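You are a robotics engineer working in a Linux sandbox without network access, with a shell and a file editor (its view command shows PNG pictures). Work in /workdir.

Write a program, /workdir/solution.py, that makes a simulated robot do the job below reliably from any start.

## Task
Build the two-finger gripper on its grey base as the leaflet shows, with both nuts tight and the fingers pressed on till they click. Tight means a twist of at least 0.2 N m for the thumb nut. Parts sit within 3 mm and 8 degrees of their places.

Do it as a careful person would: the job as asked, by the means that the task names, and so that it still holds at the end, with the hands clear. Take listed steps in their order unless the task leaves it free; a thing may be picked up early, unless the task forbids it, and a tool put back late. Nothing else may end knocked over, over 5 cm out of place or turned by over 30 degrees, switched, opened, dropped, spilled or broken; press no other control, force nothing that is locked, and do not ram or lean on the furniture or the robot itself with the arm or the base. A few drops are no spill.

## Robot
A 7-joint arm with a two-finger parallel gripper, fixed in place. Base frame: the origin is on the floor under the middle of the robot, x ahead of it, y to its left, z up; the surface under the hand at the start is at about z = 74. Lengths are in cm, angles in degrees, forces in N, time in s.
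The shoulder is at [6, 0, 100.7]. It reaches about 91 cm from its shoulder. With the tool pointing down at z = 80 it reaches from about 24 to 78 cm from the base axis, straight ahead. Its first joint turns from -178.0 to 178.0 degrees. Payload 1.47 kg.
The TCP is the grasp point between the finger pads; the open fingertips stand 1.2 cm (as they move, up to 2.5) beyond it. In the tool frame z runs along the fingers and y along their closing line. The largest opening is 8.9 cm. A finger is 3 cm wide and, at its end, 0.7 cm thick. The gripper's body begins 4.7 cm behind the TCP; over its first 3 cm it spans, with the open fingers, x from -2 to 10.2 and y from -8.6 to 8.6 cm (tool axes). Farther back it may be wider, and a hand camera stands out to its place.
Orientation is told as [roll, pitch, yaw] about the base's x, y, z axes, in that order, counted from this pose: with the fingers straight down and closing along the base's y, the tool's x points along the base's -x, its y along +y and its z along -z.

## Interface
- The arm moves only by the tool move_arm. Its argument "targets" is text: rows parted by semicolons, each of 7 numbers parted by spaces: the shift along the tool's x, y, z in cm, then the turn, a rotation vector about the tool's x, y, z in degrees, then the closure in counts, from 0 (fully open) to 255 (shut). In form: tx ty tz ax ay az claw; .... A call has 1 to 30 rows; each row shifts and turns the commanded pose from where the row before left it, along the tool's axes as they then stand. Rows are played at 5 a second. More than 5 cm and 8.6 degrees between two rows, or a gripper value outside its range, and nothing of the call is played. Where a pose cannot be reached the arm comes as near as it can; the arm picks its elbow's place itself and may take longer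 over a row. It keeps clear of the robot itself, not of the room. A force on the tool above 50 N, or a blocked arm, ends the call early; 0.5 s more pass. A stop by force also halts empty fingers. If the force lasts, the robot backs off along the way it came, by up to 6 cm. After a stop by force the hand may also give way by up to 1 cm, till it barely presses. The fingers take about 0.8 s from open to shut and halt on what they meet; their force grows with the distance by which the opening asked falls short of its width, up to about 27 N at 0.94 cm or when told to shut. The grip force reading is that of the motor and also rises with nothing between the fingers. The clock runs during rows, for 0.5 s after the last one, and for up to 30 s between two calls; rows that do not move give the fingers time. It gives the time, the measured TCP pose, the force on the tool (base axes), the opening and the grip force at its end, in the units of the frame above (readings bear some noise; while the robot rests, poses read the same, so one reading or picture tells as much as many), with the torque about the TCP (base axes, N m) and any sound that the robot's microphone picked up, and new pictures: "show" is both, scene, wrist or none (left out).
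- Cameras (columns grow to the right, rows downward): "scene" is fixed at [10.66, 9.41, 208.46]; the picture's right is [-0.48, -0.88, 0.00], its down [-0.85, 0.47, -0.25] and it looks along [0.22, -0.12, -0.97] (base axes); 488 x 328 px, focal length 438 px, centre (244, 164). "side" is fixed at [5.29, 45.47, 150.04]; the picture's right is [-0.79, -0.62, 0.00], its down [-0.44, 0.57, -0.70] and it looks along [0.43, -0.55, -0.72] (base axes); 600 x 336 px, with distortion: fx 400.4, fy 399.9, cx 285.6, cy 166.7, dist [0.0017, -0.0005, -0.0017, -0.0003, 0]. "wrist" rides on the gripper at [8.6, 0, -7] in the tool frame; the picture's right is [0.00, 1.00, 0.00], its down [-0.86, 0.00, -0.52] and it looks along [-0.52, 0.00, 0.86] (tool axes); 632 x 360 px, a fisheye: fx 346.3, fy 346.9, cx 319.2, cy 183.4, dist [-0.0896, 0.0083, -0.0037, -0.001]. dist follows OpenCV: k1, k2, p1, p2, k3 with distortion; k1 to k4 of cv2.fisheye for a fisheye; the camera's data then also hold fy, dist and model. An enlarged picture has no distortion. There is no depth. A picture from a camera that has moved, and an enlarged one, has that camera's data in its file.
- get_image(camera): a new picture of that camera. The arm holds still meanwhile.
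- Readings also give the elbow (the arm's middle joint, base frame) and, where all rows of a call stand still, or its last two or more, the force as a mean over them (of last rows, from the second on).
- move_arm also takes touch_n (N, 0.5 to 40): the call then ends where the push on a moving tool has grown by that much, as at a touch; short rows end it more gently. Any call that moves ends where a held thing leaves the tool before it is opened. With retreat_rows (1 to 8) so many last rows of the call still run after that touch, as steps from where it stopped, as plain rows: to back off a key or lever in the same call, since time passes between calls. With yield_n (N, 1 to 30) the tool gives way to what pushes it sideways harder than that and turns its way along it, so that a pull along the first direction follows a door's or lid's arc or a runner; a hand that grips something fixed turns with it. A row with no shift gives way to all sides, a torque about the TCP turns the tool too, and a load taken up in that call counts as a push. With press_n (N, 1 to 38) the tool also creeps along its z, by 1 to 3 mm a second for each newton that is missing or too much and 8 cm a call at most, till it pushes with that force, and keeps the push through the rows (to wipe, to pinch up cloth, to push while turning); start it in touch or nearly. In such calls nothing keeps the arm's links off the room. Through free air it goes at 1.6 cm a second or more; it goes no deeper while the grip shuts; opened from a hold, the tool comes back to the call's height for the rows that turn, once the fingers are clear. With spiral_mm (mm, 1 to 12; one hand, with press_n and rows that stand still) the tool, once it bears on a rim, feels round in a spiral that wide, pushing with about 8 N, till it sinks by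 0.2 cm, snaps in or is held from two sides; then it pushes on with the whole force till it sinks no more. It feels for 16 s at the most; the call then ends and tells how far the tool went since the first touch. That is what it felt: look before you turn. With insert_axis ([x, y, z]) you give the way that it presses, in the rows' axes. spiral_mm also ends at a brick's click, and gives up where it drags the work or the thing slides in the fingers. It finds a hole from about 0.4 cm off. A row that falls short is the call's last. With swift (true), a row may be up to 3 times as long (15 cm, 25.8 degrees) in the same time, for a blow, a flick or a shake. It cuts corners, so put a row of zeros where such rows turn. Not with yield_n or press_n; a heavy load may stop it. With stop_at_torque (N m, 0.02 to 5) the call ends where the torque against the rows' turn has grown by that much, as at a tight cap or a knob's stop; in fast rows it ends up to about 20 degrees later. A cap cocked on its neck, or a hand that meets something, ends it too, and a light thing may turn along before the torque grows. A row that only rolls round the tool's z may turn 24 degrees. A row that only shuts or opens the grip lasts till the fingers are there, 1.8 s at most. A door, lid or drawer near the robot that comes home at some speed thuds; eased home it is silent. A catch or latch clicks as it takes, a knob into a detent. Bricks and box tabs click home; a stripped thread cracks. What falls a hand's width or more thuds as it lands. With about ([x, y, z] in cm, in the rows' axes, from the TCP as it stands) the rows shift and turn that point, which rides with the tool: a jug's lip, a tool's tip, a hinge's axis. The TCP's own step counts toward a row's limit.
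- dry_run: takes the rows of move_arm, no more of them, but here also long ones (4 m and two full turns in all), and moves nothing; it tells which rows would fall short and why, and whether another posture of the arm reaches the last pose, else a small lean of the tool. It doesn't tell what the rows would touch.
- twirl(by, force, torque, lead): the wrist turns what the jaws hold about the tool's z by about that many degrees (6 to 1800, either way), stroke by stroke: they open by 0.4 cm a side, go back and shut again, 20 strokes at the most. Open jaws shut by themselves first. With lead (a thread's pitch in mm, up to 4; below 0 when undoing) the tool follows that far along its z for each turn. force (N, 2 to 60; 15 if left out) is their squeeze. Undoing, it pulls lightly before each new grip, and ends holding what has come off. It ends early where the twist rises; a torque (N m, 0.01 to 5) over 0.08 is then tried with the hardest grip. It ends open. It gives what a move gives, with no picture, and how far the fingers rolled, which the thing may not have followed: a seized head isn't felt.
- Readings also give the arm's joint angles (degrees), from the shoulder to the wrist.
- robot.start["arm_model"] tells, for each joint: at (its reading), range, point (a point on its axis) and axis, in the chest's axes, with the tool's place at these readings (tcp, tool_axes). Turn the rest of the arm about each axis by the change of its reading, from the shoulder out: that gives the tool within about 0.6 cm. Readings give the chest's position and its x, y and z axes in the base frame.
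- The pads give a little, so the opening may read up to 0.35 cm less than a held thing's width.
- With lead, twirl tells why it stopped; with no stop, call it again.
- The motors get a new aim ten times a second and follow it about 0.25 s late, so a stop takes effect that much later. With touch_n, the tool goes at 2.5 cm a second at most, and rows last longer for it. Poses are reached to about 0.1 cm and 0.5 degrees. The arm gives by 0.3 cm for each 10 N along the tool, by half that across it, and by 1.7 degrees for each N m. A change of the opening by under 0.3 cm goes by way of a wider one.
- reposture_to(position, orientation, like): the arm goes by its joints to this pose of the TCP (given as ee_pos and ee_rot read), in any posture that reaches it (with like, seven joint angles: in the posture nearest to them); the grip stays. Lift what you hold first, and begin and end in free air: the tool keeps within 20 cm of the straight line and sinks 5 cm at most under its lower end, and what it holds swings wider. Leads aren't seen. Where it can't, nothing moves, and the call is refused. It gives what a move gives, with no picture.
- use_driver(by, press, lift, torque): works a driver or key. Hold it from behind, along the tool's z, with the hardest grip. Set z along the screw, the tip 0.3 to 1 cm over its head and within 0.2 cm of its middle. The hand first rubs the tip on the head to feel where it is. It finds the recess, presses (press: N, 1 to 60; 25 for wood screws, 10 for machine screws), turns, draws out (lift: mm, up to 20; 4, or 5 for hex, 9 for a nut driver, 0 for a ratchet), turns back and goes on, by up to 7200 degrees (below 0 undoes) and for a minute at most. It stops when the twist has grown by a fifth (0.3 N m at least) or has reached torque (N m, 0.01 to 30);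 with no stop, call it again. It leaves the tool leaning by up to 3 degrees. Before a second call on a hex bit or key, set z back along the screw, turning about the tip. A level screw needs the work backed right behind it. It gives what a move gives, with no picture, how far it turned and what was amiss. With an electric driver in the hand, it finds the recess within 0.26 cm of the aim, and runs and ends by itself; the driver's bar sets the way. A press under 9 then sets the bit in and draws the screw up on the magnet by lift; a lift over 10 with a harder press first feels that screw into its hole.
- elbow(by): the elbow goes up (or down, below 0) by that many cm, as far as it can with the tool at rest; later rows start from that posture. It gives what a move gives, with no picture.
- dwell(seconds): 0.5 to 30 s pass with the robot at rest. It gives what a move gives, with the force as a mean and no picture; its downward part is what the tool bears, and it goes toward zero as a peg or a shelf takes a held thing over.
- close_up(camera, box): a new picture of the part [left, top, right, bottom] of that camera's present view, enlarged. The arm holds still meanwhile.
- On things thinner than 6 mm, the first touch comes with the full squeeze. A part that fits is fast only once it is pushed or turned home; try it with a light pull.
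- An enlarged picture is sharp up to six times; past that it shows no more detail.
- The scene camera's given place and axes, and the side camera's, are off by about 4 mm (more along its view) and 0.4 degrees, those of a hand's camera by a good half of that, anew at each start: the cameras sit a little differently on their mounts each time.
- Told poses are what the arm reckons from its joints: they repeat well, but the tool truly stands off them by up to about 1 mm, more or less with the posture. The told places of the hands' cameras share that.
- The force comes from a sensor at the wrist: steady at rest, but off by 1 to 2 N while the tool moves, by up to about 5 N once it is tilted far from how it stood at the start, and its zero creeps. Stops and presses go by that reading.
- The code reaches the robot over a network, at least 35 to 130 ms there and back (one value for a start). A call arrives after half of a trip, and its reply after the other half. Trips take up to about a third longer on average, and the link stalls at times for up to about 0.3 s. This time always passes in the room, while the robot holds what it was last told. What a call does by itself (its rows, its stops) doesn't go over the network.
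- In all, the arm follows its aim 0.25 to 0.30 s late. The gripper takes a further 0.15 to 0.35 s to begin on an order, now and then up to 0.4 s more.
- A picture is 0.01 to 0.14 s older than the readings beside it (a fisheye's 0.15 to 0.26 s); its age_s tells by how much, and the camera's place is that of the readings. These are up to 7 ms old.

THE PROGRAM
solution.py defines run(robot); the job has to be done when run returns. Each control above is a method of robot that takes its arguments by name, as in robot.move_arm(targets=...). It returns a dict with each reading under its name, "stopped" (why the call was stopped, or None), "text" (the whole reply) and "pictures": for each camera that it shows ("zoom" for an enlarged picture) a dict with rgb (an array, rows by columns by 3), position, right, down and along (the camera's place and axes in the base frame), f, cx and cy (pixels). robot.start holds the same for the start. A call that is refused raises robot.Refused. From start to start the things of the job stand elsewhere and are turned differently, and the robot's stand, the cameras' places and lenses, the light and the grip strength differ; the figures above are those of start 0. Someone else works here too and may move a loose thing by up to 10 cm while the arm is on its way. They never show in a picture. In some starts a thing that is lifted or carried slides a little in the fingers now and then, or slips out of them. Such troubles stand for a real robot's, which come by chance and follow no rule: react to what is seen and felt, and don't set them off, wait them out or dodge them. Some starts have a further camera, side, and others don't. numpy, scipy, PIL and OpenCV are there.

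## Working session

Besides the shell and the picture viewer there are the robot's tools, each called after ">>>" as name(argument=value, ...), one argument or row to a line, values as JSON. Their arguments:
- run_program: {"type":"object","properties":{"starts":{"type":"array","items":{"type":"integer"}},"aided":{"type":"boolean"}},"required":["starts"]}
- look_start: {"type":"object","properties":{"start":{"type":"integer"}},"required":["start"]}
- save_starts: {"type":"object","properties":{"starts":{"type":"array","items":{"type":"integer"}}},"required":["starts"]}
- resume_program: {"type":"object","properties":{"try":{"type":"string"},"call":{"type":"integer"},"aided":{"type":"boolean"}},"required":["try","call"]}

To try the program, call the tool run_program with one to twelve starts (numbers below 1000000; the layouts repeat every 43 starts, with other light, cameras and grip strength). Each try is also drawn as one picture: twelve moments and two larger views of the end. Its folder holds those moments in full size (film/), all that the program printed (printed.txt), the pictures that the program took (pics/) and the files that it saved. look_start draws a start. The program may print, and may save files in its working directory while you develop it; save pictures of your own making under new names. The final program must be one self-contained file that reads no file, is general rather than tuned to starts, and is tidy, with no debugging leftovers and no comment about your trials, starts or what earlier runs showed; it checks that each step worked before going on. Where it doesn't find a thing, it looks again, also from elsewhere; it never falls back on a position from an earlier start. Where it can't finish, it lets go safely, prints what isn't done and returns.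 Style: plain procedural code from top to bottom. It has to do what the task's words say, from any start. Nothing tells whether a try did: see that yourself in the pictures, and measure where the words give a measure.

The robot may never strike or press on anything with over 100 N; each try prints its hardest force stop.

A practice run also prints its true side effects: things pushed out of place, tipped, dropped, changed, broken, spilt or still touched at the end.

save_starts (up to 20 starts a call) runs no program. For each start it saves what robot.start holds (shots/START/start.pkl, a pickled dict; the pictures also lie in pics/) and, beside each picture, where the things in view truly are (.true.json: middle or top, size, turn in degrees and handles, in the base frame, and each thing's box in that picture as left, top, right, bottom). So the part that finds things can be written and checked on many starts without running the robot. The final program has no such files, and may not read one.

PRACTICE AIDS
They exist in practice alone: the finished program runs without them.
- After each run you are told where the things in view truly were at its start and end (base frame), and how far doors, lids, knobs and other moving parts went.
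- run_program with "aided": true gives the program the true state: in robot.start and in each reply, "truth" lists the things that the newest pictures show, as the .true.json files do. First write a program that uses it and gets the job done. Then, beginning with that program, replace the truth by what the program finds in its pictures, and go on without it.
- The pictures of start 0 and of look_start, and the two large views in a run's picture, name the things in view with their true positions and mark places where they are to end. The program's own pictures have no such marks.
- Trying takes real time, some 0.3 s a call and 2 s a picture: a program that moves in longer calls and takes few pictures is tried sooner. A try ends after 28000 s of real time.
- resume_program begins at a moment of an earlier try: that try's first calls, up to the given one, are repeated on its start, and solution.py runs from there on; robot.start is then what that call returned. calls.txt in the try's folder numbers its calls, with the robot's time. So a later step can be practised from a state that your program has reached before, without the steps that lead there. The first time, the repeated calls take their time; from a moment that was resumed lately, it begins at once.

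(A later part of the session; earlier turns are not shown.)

View /workdir/pics/m.png

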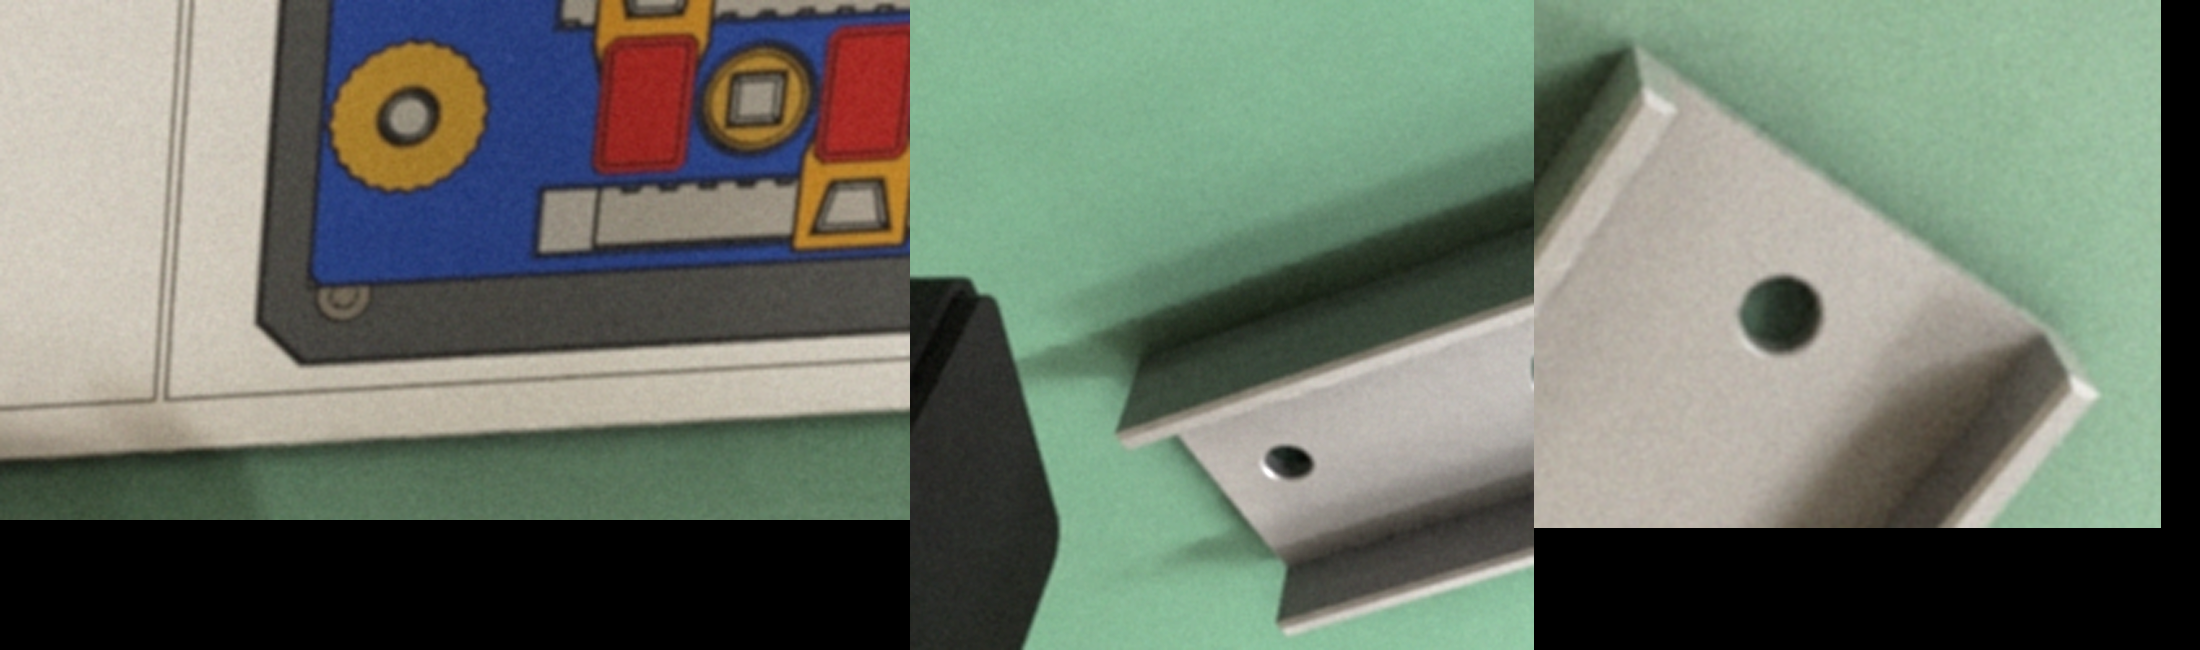

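```bash
cd /workdir; ls; for f in src/*.py; do echo "=== $f"; cat $f; done
```

```text
dev
pics
runs
shots
solution.py
src
start0
=== src/00_head.py
"""Builds the two-finger gripper kit on its base, in the leaflet's order.

Every part is found by fitting a model of its edges to pictures from the wrist camera.
Lengths are in cm, angles in degrees, forces in N.
"""
import cv2
import numpy as np
from numpy.linalg import inv, norm
from scipy.spatial.transform import Rotation


=== src/05_const.py
DOWN = np.diag([-1.0, 1.0, -1.0])
SHOULDER = np.array([6.0, 0.0, 100.7])
HAND_LENGTH, WRIST_OFFSET = 24.7, 7.6
PIXEL_SHIFT = -0.5

state = {}


=== src/10_geometry.py
# ---------------------------------------------------------------- poses

def pose(position=(0, 0, 0), rotation=None):
    T = np.eye(4)
    T[:3, 3] = position
    if rotation is not None:
        T[:3, :3] = rotation
    return T


def turn(x=0.0, y=0.0, z=0.0):
    return Rotation.from_rotvec([x, y, z], degrees=True).as_matrix()


def flat(x, y, z, yaw=0.0):
    return pose((x, y, z), turn(z=yaw))


def apply(T, points):
    return np.asarray(points, float) @ T[:3, :3].T + T[:3, 3]


def wrap(angle, period=360.0):
    return (angle + period / 2) % period - period / 2


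def yaw_of(T):
    return np.degrees(np.arctan2(T[1, 0] - T[0, 1], T[0, 0] + T[1, 1]))


def tilt_of(T):
    return np.degrees(np.arccos(np.clip(T[2, 2], -1, 1)))


def rotvec(R):
    return Rotation.from_matrix(R[:3, :3]).as_rotvec(degrees=True)


def nudge(T, step, pivot):
    """T shifted by step[:3] and turned by step[3:] (degrees) about the point pivot."""
    R = turn(*step[3:])
    return pose(pivot + step[:3] - R @ pivot, R) @ T


# ---------------------------------------------------------------- meshes

def circle(r, x=0.0, y=0.0, n=28):
    a = np.arange(n) * 2 * np.pi / n
    r = r / np.cos(np.pi / n)
    return np.c_[x + r * np.cos(a), y + r * np.sin(a)]


def oblong(w, h, cut=0.0, x=0.0, y=0.0):
    quarter = [(w / 2, h / 2 - cut), (w / 2 - cut, h / 2)] if cut else [(w / 2, h / 2)]
    half = quarter + [(-a, b) for a, b in quarter[::-1]]
    return np.array(half + [(-a, -b) for a, b in half]) + (x, y)


def mirrored(right, x=0.0):
    return np.array(list(right) + [(-a, b) for a, b in right[::-1]]) + (x, 0)


def inset(outline, by):
    along = np.roll(outline, -1, 0) - outline
    after = along[:, ::-1] * (-1, 1) / norm(along, axis=1)[:, None]
    before = np.roll(after, 1, 0)
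    return outline + by * (after + before) / (1 + (after * before).sum(1))[:, None]


def prism(outline, z0, z1, bevel=0.0, holes=(), hole_bevel=0.0):
    """Faces (each a list of loops) of an upright prism whose upper edges are bevelled."""
    faces, bottom, top = [], [], []
    for loop, cut in [(outline, bevel)] + [(h[::-1], hole_bevel) for h in holes]:
        levels = [(z0, 0), (z1 - cut, 0), (z1, cut)] if cut else [(z0, 0), (z1, 0)]
        rings = [np.c_[inset(loop, by), np.full(len(loop), z)] for z, by in levels]
        for a, b in zip(rings, rings[1:]):
            faces += [[np.array([a[i - 1], a[i], b[i], b[i - 1]])] for i in range(len(loop))]
        bottom.append(rings[0][::-1])
        top.append(rings[-1])
    return faces + [bottom, top]


def mesh(spacing, *solids):
    """Face data for hiding, and points along the edges with their two faces' normals."""
    normals, corners, starts, ends, owner, edges = [], [], [], [], [], {}
    for number, solid in enumerate(solids):
        for loops in solid:
            n = np.cross(loops[0], np.roll(loops[0], -1, 0)).sum(0)
            n = n / norm(n)
            for loop in loops:
                for a, b in zip(loop, np.roll(loop, -1, 0)):
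                    starts.append(a)
                    ends.append(b)
                    owner.append(len(normals))
                    edges.setdefault((number, *sorted([tuple(a), tuple(b)])), []).append(n)
            normals.append(n)
            corners.append(loops[0][0])
    samples = []
    for (_, a, b), (n1, n2) in edges.items():
        a, b = np.array(a), np.array(b)
        length = norm(b - a)
        count = max(1, int(length / spacing))
        for t in (np.arange(count) + 0.5) / count:
            samples.append([*(a + t * (b - a)), *((b - a) / length), *n1, *n2, length / count / spacing])
    s = np.array(samples)
    starts = np.array(starts)
    return dict(normals=np.array(normals), corners=np.array(corners), starts=starts, ends=np.array(ends),
                owner=np.array(owner), points=s[:, :3], along=s[:, 3:6], n1=s[:, 6:9], n2=s[:, 9:12],
                share=s[:, 12], low=starts.min(0), high=starts.max(0),
                middle=(starts.min(0) + starts.max(0)) / 2)


def hidden(points, eye, shape, T):
    """Which of the points the shape at pose T hides from the eye."""
    inverse = inv(T)
    eye = apply(inverse, eye)
    rays = apply(inverse, points) - eye
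    with np.errstate(divide="ignore", invalid="ignore"):
        t = np.sort([(shape["low"] - eye) / rays, (shape["high"] - eye) / rays], 0)
    near = np.flatnonzero((t[0].max(1) < t[1].min(1)) & (t[0].max(1) < 1) & (t[1].min(1) > 0))
    result = np.zeros(len(points), bool)
    height = ((shape["corners"] - eye) * shape["normals"]).sum(1)
    front = height < 0
    if not len(near) or not front.any():
        return result
    rays = rays[near]
    axes = np.linalg.svd(rays.mean(0)[None])[2]
    use = front[shape["owner"]]
    p, a, b = [((v @ axes[1:].T) / (v @ axes[0])[:, None]).astype(np.float32)
               for v in (rays, shape["starts"][use] - eye, shape["ends"][use] - eye)]
    slope = (b[:, 0] - a[:, 0]) / (b[:, 1] - a[:, 1] + 1e-12)
    cross = ((a[:, 1] > p[:, 1:]) != (b[:, 1] > p[:, 1:])) & (p[:, :1] < a[:, 0] + (p[:, 1:] - a[:, 1]) * slope)
    first = np.flatnonzero(np.diff(shape["owner"][use], prepend=-1))
    inside = np.logical_xor.reduceat(cross, first, axis=1)
    behind = rays @ shape["normals"][front].T < height[front] - 0.01
    result[near] = (inside & behind).any(1)
    return result


=== src/20_arm.py
# ---------------------------------------------------------------- moving the arm

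def note(reply):
    state["tool"] = pose(reply["ee_pos"], Rotation.from_euler("xyz", reply["ee_rot"], degrees=True).as_matrix() @ DOWN)
    state["joints"] = reply["joint angles"]
    state["width"] = reply["width"]
    state["force"] = np.array(reply.get("mean force", reply["wrist_force"]))
    return reply


def facing(yaw, lean=(0.0, 0.0)):
    return turn(*lean) @ turn(z=yaw) @ DOWN


def yaw_and_lean(T):
    axis = np.cross([0, 0, -1], T[:3, 2])[:2]
    lean = axis / (norm(axis) + 1e-12) * np.degrees(np.arctan2(norm(axis), -T[2, 2]))
    return yaw_of(turn(*-lean) @ T[:3, :3] @ DOWN), lean


def bearing(point):
    return np.degrees(np.arctan2(point[1] - SHOULDER[1], point[0] - SHOULDER[0]))


def wrist_bearing(T):
    return bearing(T[:3, 3] - HAND_LENGTH * T[:3, 2])


def wrist_roll(T):
    """About what the last joint reads at the tool pose T, with the elbow up."""
    return wrap(wrist_bearing(T) + 180 - yaw_and_lean(T)[0])


def stretch(T):
    """The distance from shoulder to wrist that the tool pose T calls for."""
    v = T[:3, 3] - HAND_LENGTH * T[:3, 2] - SHOULDER
    along = v @ T[:3, 2]
    return np.hypot(along, norm(v - along * T[:3, 2]) - WRIST_OFFSET)


def rows_to(start, goal, step=4.8):
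    """Rows along the straight line, turning the way that the last joint allows."""
    (yaw, lean), (_, new_lean) = yaw_and_lean(start), yaw_and_lean(goal)
    by = wrist_bearing(goal) - wrist_bearing(start) - wrist_roll(goal) + wrist_roll(start)
    shift = goal[:3, 3] - start[:3, 3]
    count = int(max(1, np.ceil(norm(shift) / step), np.ceil(np.hypot(by, 1.3 * norm(new_lean - lean)) / 8.2)))
    rows, before = [], start[:3, :3]
    for t in np.arange(1, count + 1) / count:
        after = facing(yaw + t * by, lean + t * (new_lean - lean))
        rows.append([*(before.T @ shift / count), *rotvec(before.T @ after)])
        before = after
    return rows


def play(rows, rest=0, **options):
    rows = list(rows) + [[0] * 6] * rest
    for first in range(0, len(rows), 30):
        text = "; ".join(" ".join(f"{v:.4f}" for v in row) + f" {state['claw']}" for row in rows[first:first + 30])
        reply = note(state["robot"].move_arm(targets=text, **options))
        if reply["stopped"]:
            break
    return reply


def go(*goals, step=4.8, rest=2, **options):
    poses = [state["tool"], *goals]
    return play([row for a, b in zip(poses, poses[1:]) for row in rows_to(a, b, step)], rest, **options)


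def raise_elbow(goal=None):
    """Back to the upright posture, in free air."""
    goal = state["tool"] if goal is None else goal
    q = state["joints"]
    like = [wrist_bearing(goal), q[1], 0, q[3], 0, q[5], wrist_roll(goal)]
    angles = Rotation.from_matrix(goal[:3, :3] @ DOWN).as_euler("xyz", degrees=True)
    return note(state["robot"].reposture_to(position=goal[:3, 3].tolist(), orientation=angles.tolist(),
                                            like=[float(v) for v in like]))


=== src/30_vision.py
# ---------------------------------------------------------------- seeing

def told_camera(picture):
    axes = np.c_[picture["right"], picture["down"], picture["along"]]
    return pose(picture["position"], Rotation.from_matrix(axes).as_matrix())


def make_view(picture, correction):
    """A pinhole picture with its camera, its colour gradients and their noise level."""
    image = np.sqrt(picture["rgb"].astype(np.float32) + 12)
    image = cv2.GaussianBlur(image, (0, 0), 1.0)
    gx, gy = cv2.Sobel(image, -1, 1, 0) / 8, cv2.Sobel(image, -1, 0, 1) / 8
    noise = max(float(np.median(np.sqrt((gx ** 2 + gy ** 2).sum(2) / 2))), 0.012)
    told = told_camera(picture)
    return dict(rgb=picture["rgb"], told=told, camera=told @ correction, f=picture["f"],
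                centre=np.array([picture["cx"], picture["cy"]]) + PIXEL_SHIFT, gx=gx / noise, gy=gy / noise)


def project(view, points):
    p = apply(inv(view["camera"]), points)
    return view["f"] * p[..., :2] / p[..., 2:] + view["centre"]


def on_plane(view, pixels, z):
    rays = np.c_[(np.atleast_2d(pixels) - view["centre"]) / view["f"], np.ones(np.size(pixels) // 2)]
    rays = rays @ view["camera"][:3, :3].T
    eye = view["camera"][:3, 3]
    return eye + rays * (z - eye[2]) / rays[:, 2:]


def in_picture(view, pixels, margin=4):
    size = np.array(view["rgb"].shape[1::-1])
    return ((pixels > margin) & (pixels < size - margin)).all(-1)


def outline(view, shape, T, others=()):
    """Indices of the shape's edge points that the view shows."""
    eye = view["camera"][:3, 3]
    to_eye = apply(inv(T), eye) - shape["points"]
    to_eye /= norm(to_eye, axis=1)[:, None]
    face1, face2 = (to_eye * shape["n1"]).sum(1) > 0, (to_eye * shape["n2"]).sum(1) > 0
    crease = (shape["n1"] * shape["n2"]).sum(1) < 0.88
    points = apply(T, shape["points"])
    keep = np.flatnonzero(((face1 != face2) | (face1 & crease)) & in_picture(view, project(view, points)))
    for other, at in [(shape, T), *others, *view.get("hand", ())]:
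        keep = keep[~hidden(points[keep], eye, other, at)]
    return keep


def edge_points(view, shape, T, keep):
    """Pixels, edge normals, weights, and the pixels' derivatives by a nudge of the shape."""
    points = apply(T, shape["points"][keep])
    pixels = project(view, points)
    by_shift = np.stack([project(view, points + d) - pixels for d in np.eye(3) * 1e-3], 2) * 1e3
    arms = points - apply(T, shape["middle"])
    by_turn = np.radians(np.cross(arms[:, None], by_shift))
    along = np.einsum("nij,nj->ni", by_shift, shape["along"][keep] @ T[:3, :3].T)
    length = norm(along, axis=1) + 1e-9
    weights = shape["share"][keep] * length / norm(by_shift[:, 0], axis=1)
    return pixels, along[:, ::-1] * (1, -1) / length[:, None], weights, np.concatenate([by_shift, by_turn], 2)


def edge_profiles(view, pixels, normals, reach):
    """Along each normal: offsets of the picture's edges and their strengths (0 to 1)."""
    offsets = np.arange(-reach - 1, reach + 2.0)
    along = normals[:, ::-1] * (1, -1)
    gx = gy = 0
    for side in (-1.5, 0, 1.5):
        at = ((pixels + side * along)[:, None] + offsets[:, None] * normals[:, None]).astype(np.float32)
        gx = gx + cv2.remap(view["gx"], at, None, cv2.INTER_LINEAR) / 3
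        gy = gy + cv2.remap(view["gy"], at, None, cv2.INTER_LINEAR) / 3
    nx, ny = normals[:, 0, None, None], normals[:, 1, None, None]
    across, lengthwise = norm(gx * nx + gy * ny, axis=2), norm(gx * ny - gy * nx, axis=2)
    left, mid, right = across[:, :-2], across[:, 1:-1], across[:, 2:]
    peak = (mid > left) & (mid >= right) & (mid > 1.7 * lengthwise[:, 1:-1])
    where = offsets[1:-1] + peak * 0.5 * (right - left) / np.maximum(2 * mid - left - right, 1e-6)
    return where, peak * mid ** 4 / (mid ** 4 + 3.5 ** 4)


def nearest_edges(where, strength, expected, sigma):
    votes = strength * np.exp(-0.5 * ((where - expected[:, None]) / sigma) ** 2)
    rows, best = np.arange(len(where)), votes.argmax(1)
    return where[rows, best], votes[rows, best]
```

```bash
cd /workdir; for f in dev/dims.py dev/geo.py dev/rect.py dev/truth.py dev/x2.py; do echo "=== $f"; cat $f; done; cat solution.py; ls runs runs/*
```

```text
=== dev/dims.py
D=dict(
 b_w=15,b_h=8,b_cut=.75,b_z=1.4,b_bev=.06,f_out=5.1,f_cut=.4,f_in=4.28,f_incut=.2,f_z=2.1,f_bev=.08,st_r=.4,st_z=8.2,st_x=5.5,st_bev=.08,sc_x=6.2,sc_y=2.9,sc_r=.45,
 m_w=4.2,m_cut=.4,m_z1=.6,m_z2=2.9,m_z3=3.6,m_bev=.05,m_core=4.1,m_corecut=.6,m_br=.6,m_bz=4.0,m_sq=.8,m_sz=5.5,m_sbev=.1,m_rx=1.55,m_ro=.24,m_ri=.13,
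 c_x=5.55,v_x=5.55,c_l=14,c_w=5.7,c_wall=.3,c_floor=.3,c_z=1.8,c_r0=.78,c_r1=.44,
 v_l=14,v_w=5.7,v_cut=.2,v_sl=6.5,v_s0=1.35,v_s1=2.45,v_r0=.88,v_r1=.44,v_bev=.05,
 s_r=.8,s_z=3.7,s_ri=.43,s_hb=.1,s_bev=.05,
 r_r=.9,r_z=1.2,r_ri=.43,r_hb=.1,r_bev=.04,
 p_root=.95,p_r1=1.15,p_w0=.125,p_w1=.15,p_tip=1.4,p_wt=.05,p_z=1.2,p_hr=.85,p_hz=2.3,p_bev=.1,p_sq=.85,
 l_back=.7,l_root=-.22,l_tip=-.7,l_wr=.23,l_wt=.06,l_z=1.2,l_px=-.55,l_sw=1.5,l_sf=-.2,l_sz=2.0,l_tb=.58,l_tf=.38,l_ty0=-.12,l_ty1=.68,l_top=3.2,l_bev=.1,
 g_w=.95,g_y1=1.75,g_ym=.0,g_y0=-1.75,g_bw=.4,g_by=-.15,g_z=1.4,g_top=6.2,g_bev=.1,g_tb=.61,g_tf=.4,g_ty0=.55,g_ty1=1.38,
 n_r=1.3,n_rv=1.22,n_z1=1.1,n_z=2.4,n_rb=.85,n_ri=.4,n_hb=.07,
 e_w=1.5,e_h=2.3,e_cut=.12,e_z=2.4,e_bev=.12)
def build(D,only=None):
    from geo import np,mesh,prism,oblong,circle,mirrored
    globals().update(D); M={}
    def want(n): return only is None or only==n
    if want('base'): M['base']=mesh(.2,prism(oblong(b_w,b_h,b_cut),0,b_z,b_bev,[circle(sc_r,x*sc_x,y*sc_y,16) for x in(-1,1) for y in (-1,1)]),
       prism(oblong(f_out,f_out,f_cut),b_z,f_z,0,[oblong(f_in,f_in,f_incut)],f_bev),*[prism(circle(st_r,x*st_x,0,20),b_z,st_z,st_bev) for x in(-1,1)])
    if want('motor'):
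        rings=[circle(m_ro,x*m_rx,y*m_rx,16) for x in(-1,1) for y in(-1,1)]
        M['motor']=mesh(.1,prism(oblong(m_w,m_w,m_cut),0,m_z1),prism(oblong(m_core,m_core,m_corecut),m_z1,m_z2),prism(oblong(m_w,m_w,m_cut),m_z2,m_z3,m_bev),
          *[prism(circle(m_ro,x*m_rx,y*m_rx,16),m_z3,m_z3+.002,0,[circle(m_ri,x*m_rx,y*m_rx,12)]) for x in(-1,1) for y in(-1,1)],prism(circle(m_br),m_z3,m_bz),prism(oblong(m_sq,m_sq),m_bz,m_sz,m_sbev))
    if want('case'): M['case']=mesh(.2,prism(oblong(c_l,c_w-2*c_wall),0,c_floor,0,[circle(c_r0),circle(c_r1,c_x),circle(c_r1,-c_x)]),*[prism(oblong(c_l,c_wall,0,0,y*(c_w-c_wall)/2),0,c_z) for y in(-1,1)])
    if want('cover'): M['cover']=mesh(.2,prism(oblong(v_l,v_w,v_cut),0,.4,v_bev,[circle(v_r0),circle(v_r1,v_x),circle(v_r1,-v_x)]+[oblong(v_sl,v_s1-v_s0,0,0,y*(v_s0+v_s1)/2) for y in(-1,1)],v_bev))
    if want('spacer'): M['spacer']=mesh(.1,prism(circle(s_r),0,s_z,s_bev,[circle(s_ri)],s_hb))
    if want('roller'): M['roller']=mesh(.1,prism(circle(r_r),0,r_z,r_bev,[circle(r_ri)],r_hb))
    if want('pinion'):
        t=np.array([(p_root,-p_w0),(p_r1,-p_w1),(p_tip,-p_wt),(p_tip,p_wt),(p_r1,p_w1),(p_root,p_w0)])@[1,1j]
        o=(np.exp(1j*np.radians(np.arange(12)*30))[:,None]*t).ravel()
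        M['pinion']=mesh(.1,prism(np.c_[o.real,o.imag],0,p_z),prism(circle(p_hr),p_z,p_hz,p_bev,[oblong(p_sq,p_sq)]))
    if want('slide'):
        pts=[(k*.2*np.pi+dx,y) for k in np.arange(6)+.5 for dx,y in((-l_wr,l_root),(-l_wt,l_tip),(l_wt,l_tip),(l_wr,l_root))]
        M['slide']=mesh(.1,prism(mirrored(pts+[(pts[-1][0],l_back)]),0,l_z),prism(mirrored([(l_sw/2,l_sf),(l_sw/2,l_back)],l_px),l_z,l_sz),prism(mirrored([(l_tf,l_ty0),(l_tb,l_ty1)],l_px),l_sz,l_top,l_bev))
    if want('finger'): M['finger']=mesh(.1,prism(mirrored([(g_bw,g_y0),(g_w,g_ym),(g_w,g_y1)]),0,g_z,0,[mirrored([(g_tf,g_ty0),(g_tb,g_ty1)])]),prism(mirrored([(g_bw,g_y0),(g_bw,g_by)]),g_z,g_top,g_bev))
    if want('nut'): M['nut']=mesh(.1,prism(circle(n_rb),0,n_z1),prism(circle((n_r+n_rv)/2),n_z1,n_z,0,[circle(n_ri)],n_hb))
    if want('sleeve'): M['sleeve']=mesh(.1,prism(oblong(e_w,e_h,e_cut),0,e_z,e_bev))
    return M
=== dev/geo.py
PIXEL_SHIFT=-0.5
for f in ['00_head','10_geometry','30_vision']: exec(open(f'/workdir/src/{f}.py').read())
def draw(view,shape,T,others=(),im=None,col=(255,0,255),k=1):
    if im is None: im=cv2.resize(view['rgb'][...,::-1],None,fx=k,fy=k,interpolation=cv2.INTER_CUBIC)
    keep=outline(view,shape,T,others)
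    for u in project(view,apply(T,shape['points'][keep])):
        cv2.circle(im,tuple(np.round(((u+.5)*k-.5)*16).astype(int)),12,col,-1,cv2.LINE_AA,4)
    return im
=== dev/rect.py
import sys; sys.path.insert(0,'/workdir/dev')
from xlib import *
def load(n,run='005_start0'): return pickle.load(open(f'/workdir/runs/{run}/{n}.pkl','rb'))
def rect(pic,c,yaw,z,w,h,res,tick=.5):
    xs=np.arange(-w,w,res); ys=np.arange(h,-h,-res); X,Y=np.meshgrid(xs,ys)
    a=np.radians(yaw)
    P=np.stack([c[0]+X*np.cos(a)-Y*np.sin(a),c[1]+X*np.sin(a)+Y*np.cos(a),X*0+z],-1)
    uv=project(pic,P).astype(np.float32)
    im=cv2.remap(pic['rgb'][...,::-1],uv[...,0],uv[...,1],cv2.INTER_CUBIC)
    o=im.copy()
    for x in np.arange(-10,10.01,tick):
        u=int(round((x+w)/res)); v=int(round((h-x)/res))
        col=(0,0,255) if abs(x)<1e-6 else (255,0,0)
        cv2.line(o,(u,0),(u,5000),col); cv2.line(o,(0,v),(5000,v),col)
    return cv2.addWeighted(im,.75,o,.25,0)
def mont(ims,W=1600):
    rows=[];cur=[]
    for im in ims:
        if cur and sum(i.shape[1] for i in cur)+im.shape[1]>W: rows.append(cur);cur=[]
        cur.append(im)
    rows.append(cur); out=[]
    for r in rows:
        H=max(i.shape[0] for i in r); o=np.zeros((H,W,3),np.uint8); x=0
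        for i in r: o[:i.shape[0],x:x+i.shape[1]]=i; x+=i.shape[1]
        out.append(o)
    return np.vstack(out)
=== dev/truth.py
import json,pickle,numpy as np
def truth(s):
    T={}
    for c in ['scene','wrist','side']:
        try:
            for t in json.load(open(f'/workdir/shots/{s}/pics/000_{c}.true.json'))['things']:
                T[(t['name'],tuple(t['centre']))]=t
        except FileNotFoundError: pass
    return list(T.values())
def start(s): return pickle.load(open(f'/workdir/shots/{s}/start.pkl','rb'))
=== dev/x2.py
import pickle,time
for f in ['00_head','05_const','10_geometry','20_arm','30_vision']: exec(open(f'/workdir/src/{f}.py').read())
def brief(r): return ' | '.join(l for l in r['text'].split('\n') if not l.startswith(('chest','elbow')))
def keep(pic,name): pickle.dump(dict(pic,tool=state['tool'],width=state['width']),open(name+'.pkl','wb'))
def zoomd(d,k,name):
    # d: direction in camera frame (x,y,z)
    r=np.hypot(d[0],d[1])+1e-9; t=np.arctan2(r,d[2]); s=t*(1-.0896*t*t+.0083*t**4)/r*346.5
    u,v=319.2+d[0]*s,183.4+d[1]*s; w=316/k
    u=np.clip(u,w,632-w); v=np.clip(v,w,360-w)
    pic=state['robot'].close_up(camera='wrist',box=[int(u-w),int(v-w),int(u+w),int(v+w)])['pictures']['zoom']
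    keep(pic,name); return pic
MOUNT=pose([8.6,0,-7],np.array([[0,1,0],[-.856,0,-.517],[-.517,0,.856]]).T)
def shot(P,k,name): return zoomd(apply(inv(state['tool']@MOUNT),P),k,name)
exec(open('/workdir/dev/x2.py').read())
def run(robot):
    state.update(robot=robot,claw=0); note(robot.start)
    G=pose([32,-38,85],facing(140))
    raise_elbow(G); play([],3)
    def mv(d,n=1,**k):
        nonlocal G
        G=G@pose(d); r=play([list(np.array(d)/n)+[0,0,0]]*n,2,**k)
        print(d,n,k,(state['tool'][:3,3]-G[:3,3]).round(2),rotvec(state['tool']@inv(G)).round(1),r['t'])
    mv([0,0,0])
    for i in range(4): mv([.01,0,0])
    for i in range(4): mv([.05,0,0])
    for i in range(3): mv([0,.05,0])
    for i in range(3): mv([0,0,1]); mv([0,0,-1])
    for i in range(2): mv([0,0,1],5,touch_n=3); mv([0,0,-1],5)
    for i in range(4): mv([0,0,.2])
    for i in range(2): mv([5,0,0]); mv([-5,0,0])
    for i in range(2): mv([0,20,0],5); mv([0,-20,0],5)
    print(brief(robot.dwell(seconds=10)))
runs:
002_start0
003_start0
004_start0
005_start0
006_start3
007_start3

runs/002_start0:
a.png
b.png
c.png
calls.txt
d.png
e.png
film
film.png
pics
printed.txt
solution.py

runs/003_start0:
calls.txt
film
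film.png
pics
printed.txt
solution.py
w.pkl
w.png
z00.pkl
z00.png
z01.pkl
z01.png
z02.pkl
z02.png
z10.pkl
z10.png
z11.pkl
z11.png
z12.pkl
z12.png
z20.pkl
z20.png
z21.pkl
z21.png
z22.pkl
z22.png
z30.pkl
z30.png
z31.pkl
z31.png
z32.pkl
z32.png

runs/004_start0:
calls.txt
film
film.png
pics
printed.txt
solution.py
w0.pkl
w0.png
w1.pkl
w1.png
z000.pkl
z000.png
z001.pkl
z001.png
z002.pkl
z002.png
z010.pkl
z010.png
z011.pkl
z011.png
z012.pkl
z012.png
z020.pkl
z020.png
z021.pkl
z021.png
z022.pkl
z022.png
z100.pkl
z100.png
z101.pkl
z101.png
z102.pkl
z102.png
z110.pkl
z110.png
z111.pkl
z111.png
z112.pkl
z112.png
z120.pkl
z120.png
z121.pkl
z121.png
z122.pkl
z122.png

runs/005_start0:
base0.pkl
base0.png
base1.pkl
base1.png
base2.pkl
base2.png
base3.pkl
base3.png
base4.pkl
base4.png
calls.txt
case0.pkl
case0.png
case1.pkl
case1.png
case2.pkl
case2.png
case3.pkl
case3.png
case4.pkl
case4.png
cover0.pkl
cover0.png
cover1.pkl
cover1.png
cover2.pkl
cover2.png
cover3.pkl
cover3.png
cover4.pkl
cover4.png
film
film.png
finger0.pkl
finger0.png
finger1.pkl
finger1.png
finger2.pkl
finger2.png
finger3.pkl
finger3.png
finger4.pkl
finger4.png
motor0.pkl
motor0.png
motor1.pkl
motor1.png
motor2.pkl
motor2.png
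motor3.pkl
motor3.png
motor4.pkl
motor4.png
nut0.pkl
nut0.png
nut1.pkl
nut1.png
nut2.pkl
nut2.png
nut3.pkl
nut3.png
nut4.pkl
nut4.png
pics
pinion0.pkl
pinion0.png
pinion1.pkl
pinion1.png
pinion2.pkl
pinion2.png
pinion3.pkl
pinion3.png
pinion4.pkl
pinion4.png
printed.txt
roller0.pkl
roller0.png
roller1.pkl
roller1.png
roller2.pkl
roller2.png
roller3.pkl
roller3.png
roller4.pkl
roller4.png
sleeve0.pkl
sleeve0.png
sleeve1.pkl
sleeve1.png
sleeve2.pkl
sleeve2.png
sleeve3.pkl
sleeve3.png
sleeve4.pkl
sleeve4.png
slide0.pkl
slide0.png
slide1.pkl
slide1.png
slide2.pkl
slide2.png
slide3.pkl
slide3.png
slide4.pkl
slide4.png
solution.py
spacer0.pkl
spacer0.png
spacer1.pkl
spacer1.png
spacer2.pkl
spacer2.png
spacer3.pkl
spacer3.png
spacer4.pkl
spacer4.png

runs/006_start3:
base0.pkl
base1.pkl
base2.pkl
base3.pkl
calls.txt
case0.pkl
case2.pkl
case3.pkl
cover0.pkl
cover1.pkl
cover3.pkl
film
film.png
finger0.pkl
finger3.pkl
g0.pkl
g120.pkl
g160.pkl
g200.pkl
g230.pkl
g255.pkl
g40.pkl
g80.pkl
motor0.pkl
motor1.pkl
motor2.pkl
motor3.pkl
nut0.pkl
nut1.pkl
pics
pinion0.pkl
pinion1.pkl
printed.txt
roller0.pkl
roller1.pkl
s0.pkl
s120.pkl
s230.pkl
sleeve0.pkl
sleeve1.pkl
slide0.pkl
slide1.pkl
slide2.pkl
slide3.pkl
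solution.py
tube0.pkl
tube1.pkl

runs/007_start3:
calls.txt
film
film.png
pics
printed.txt
solution.py
```

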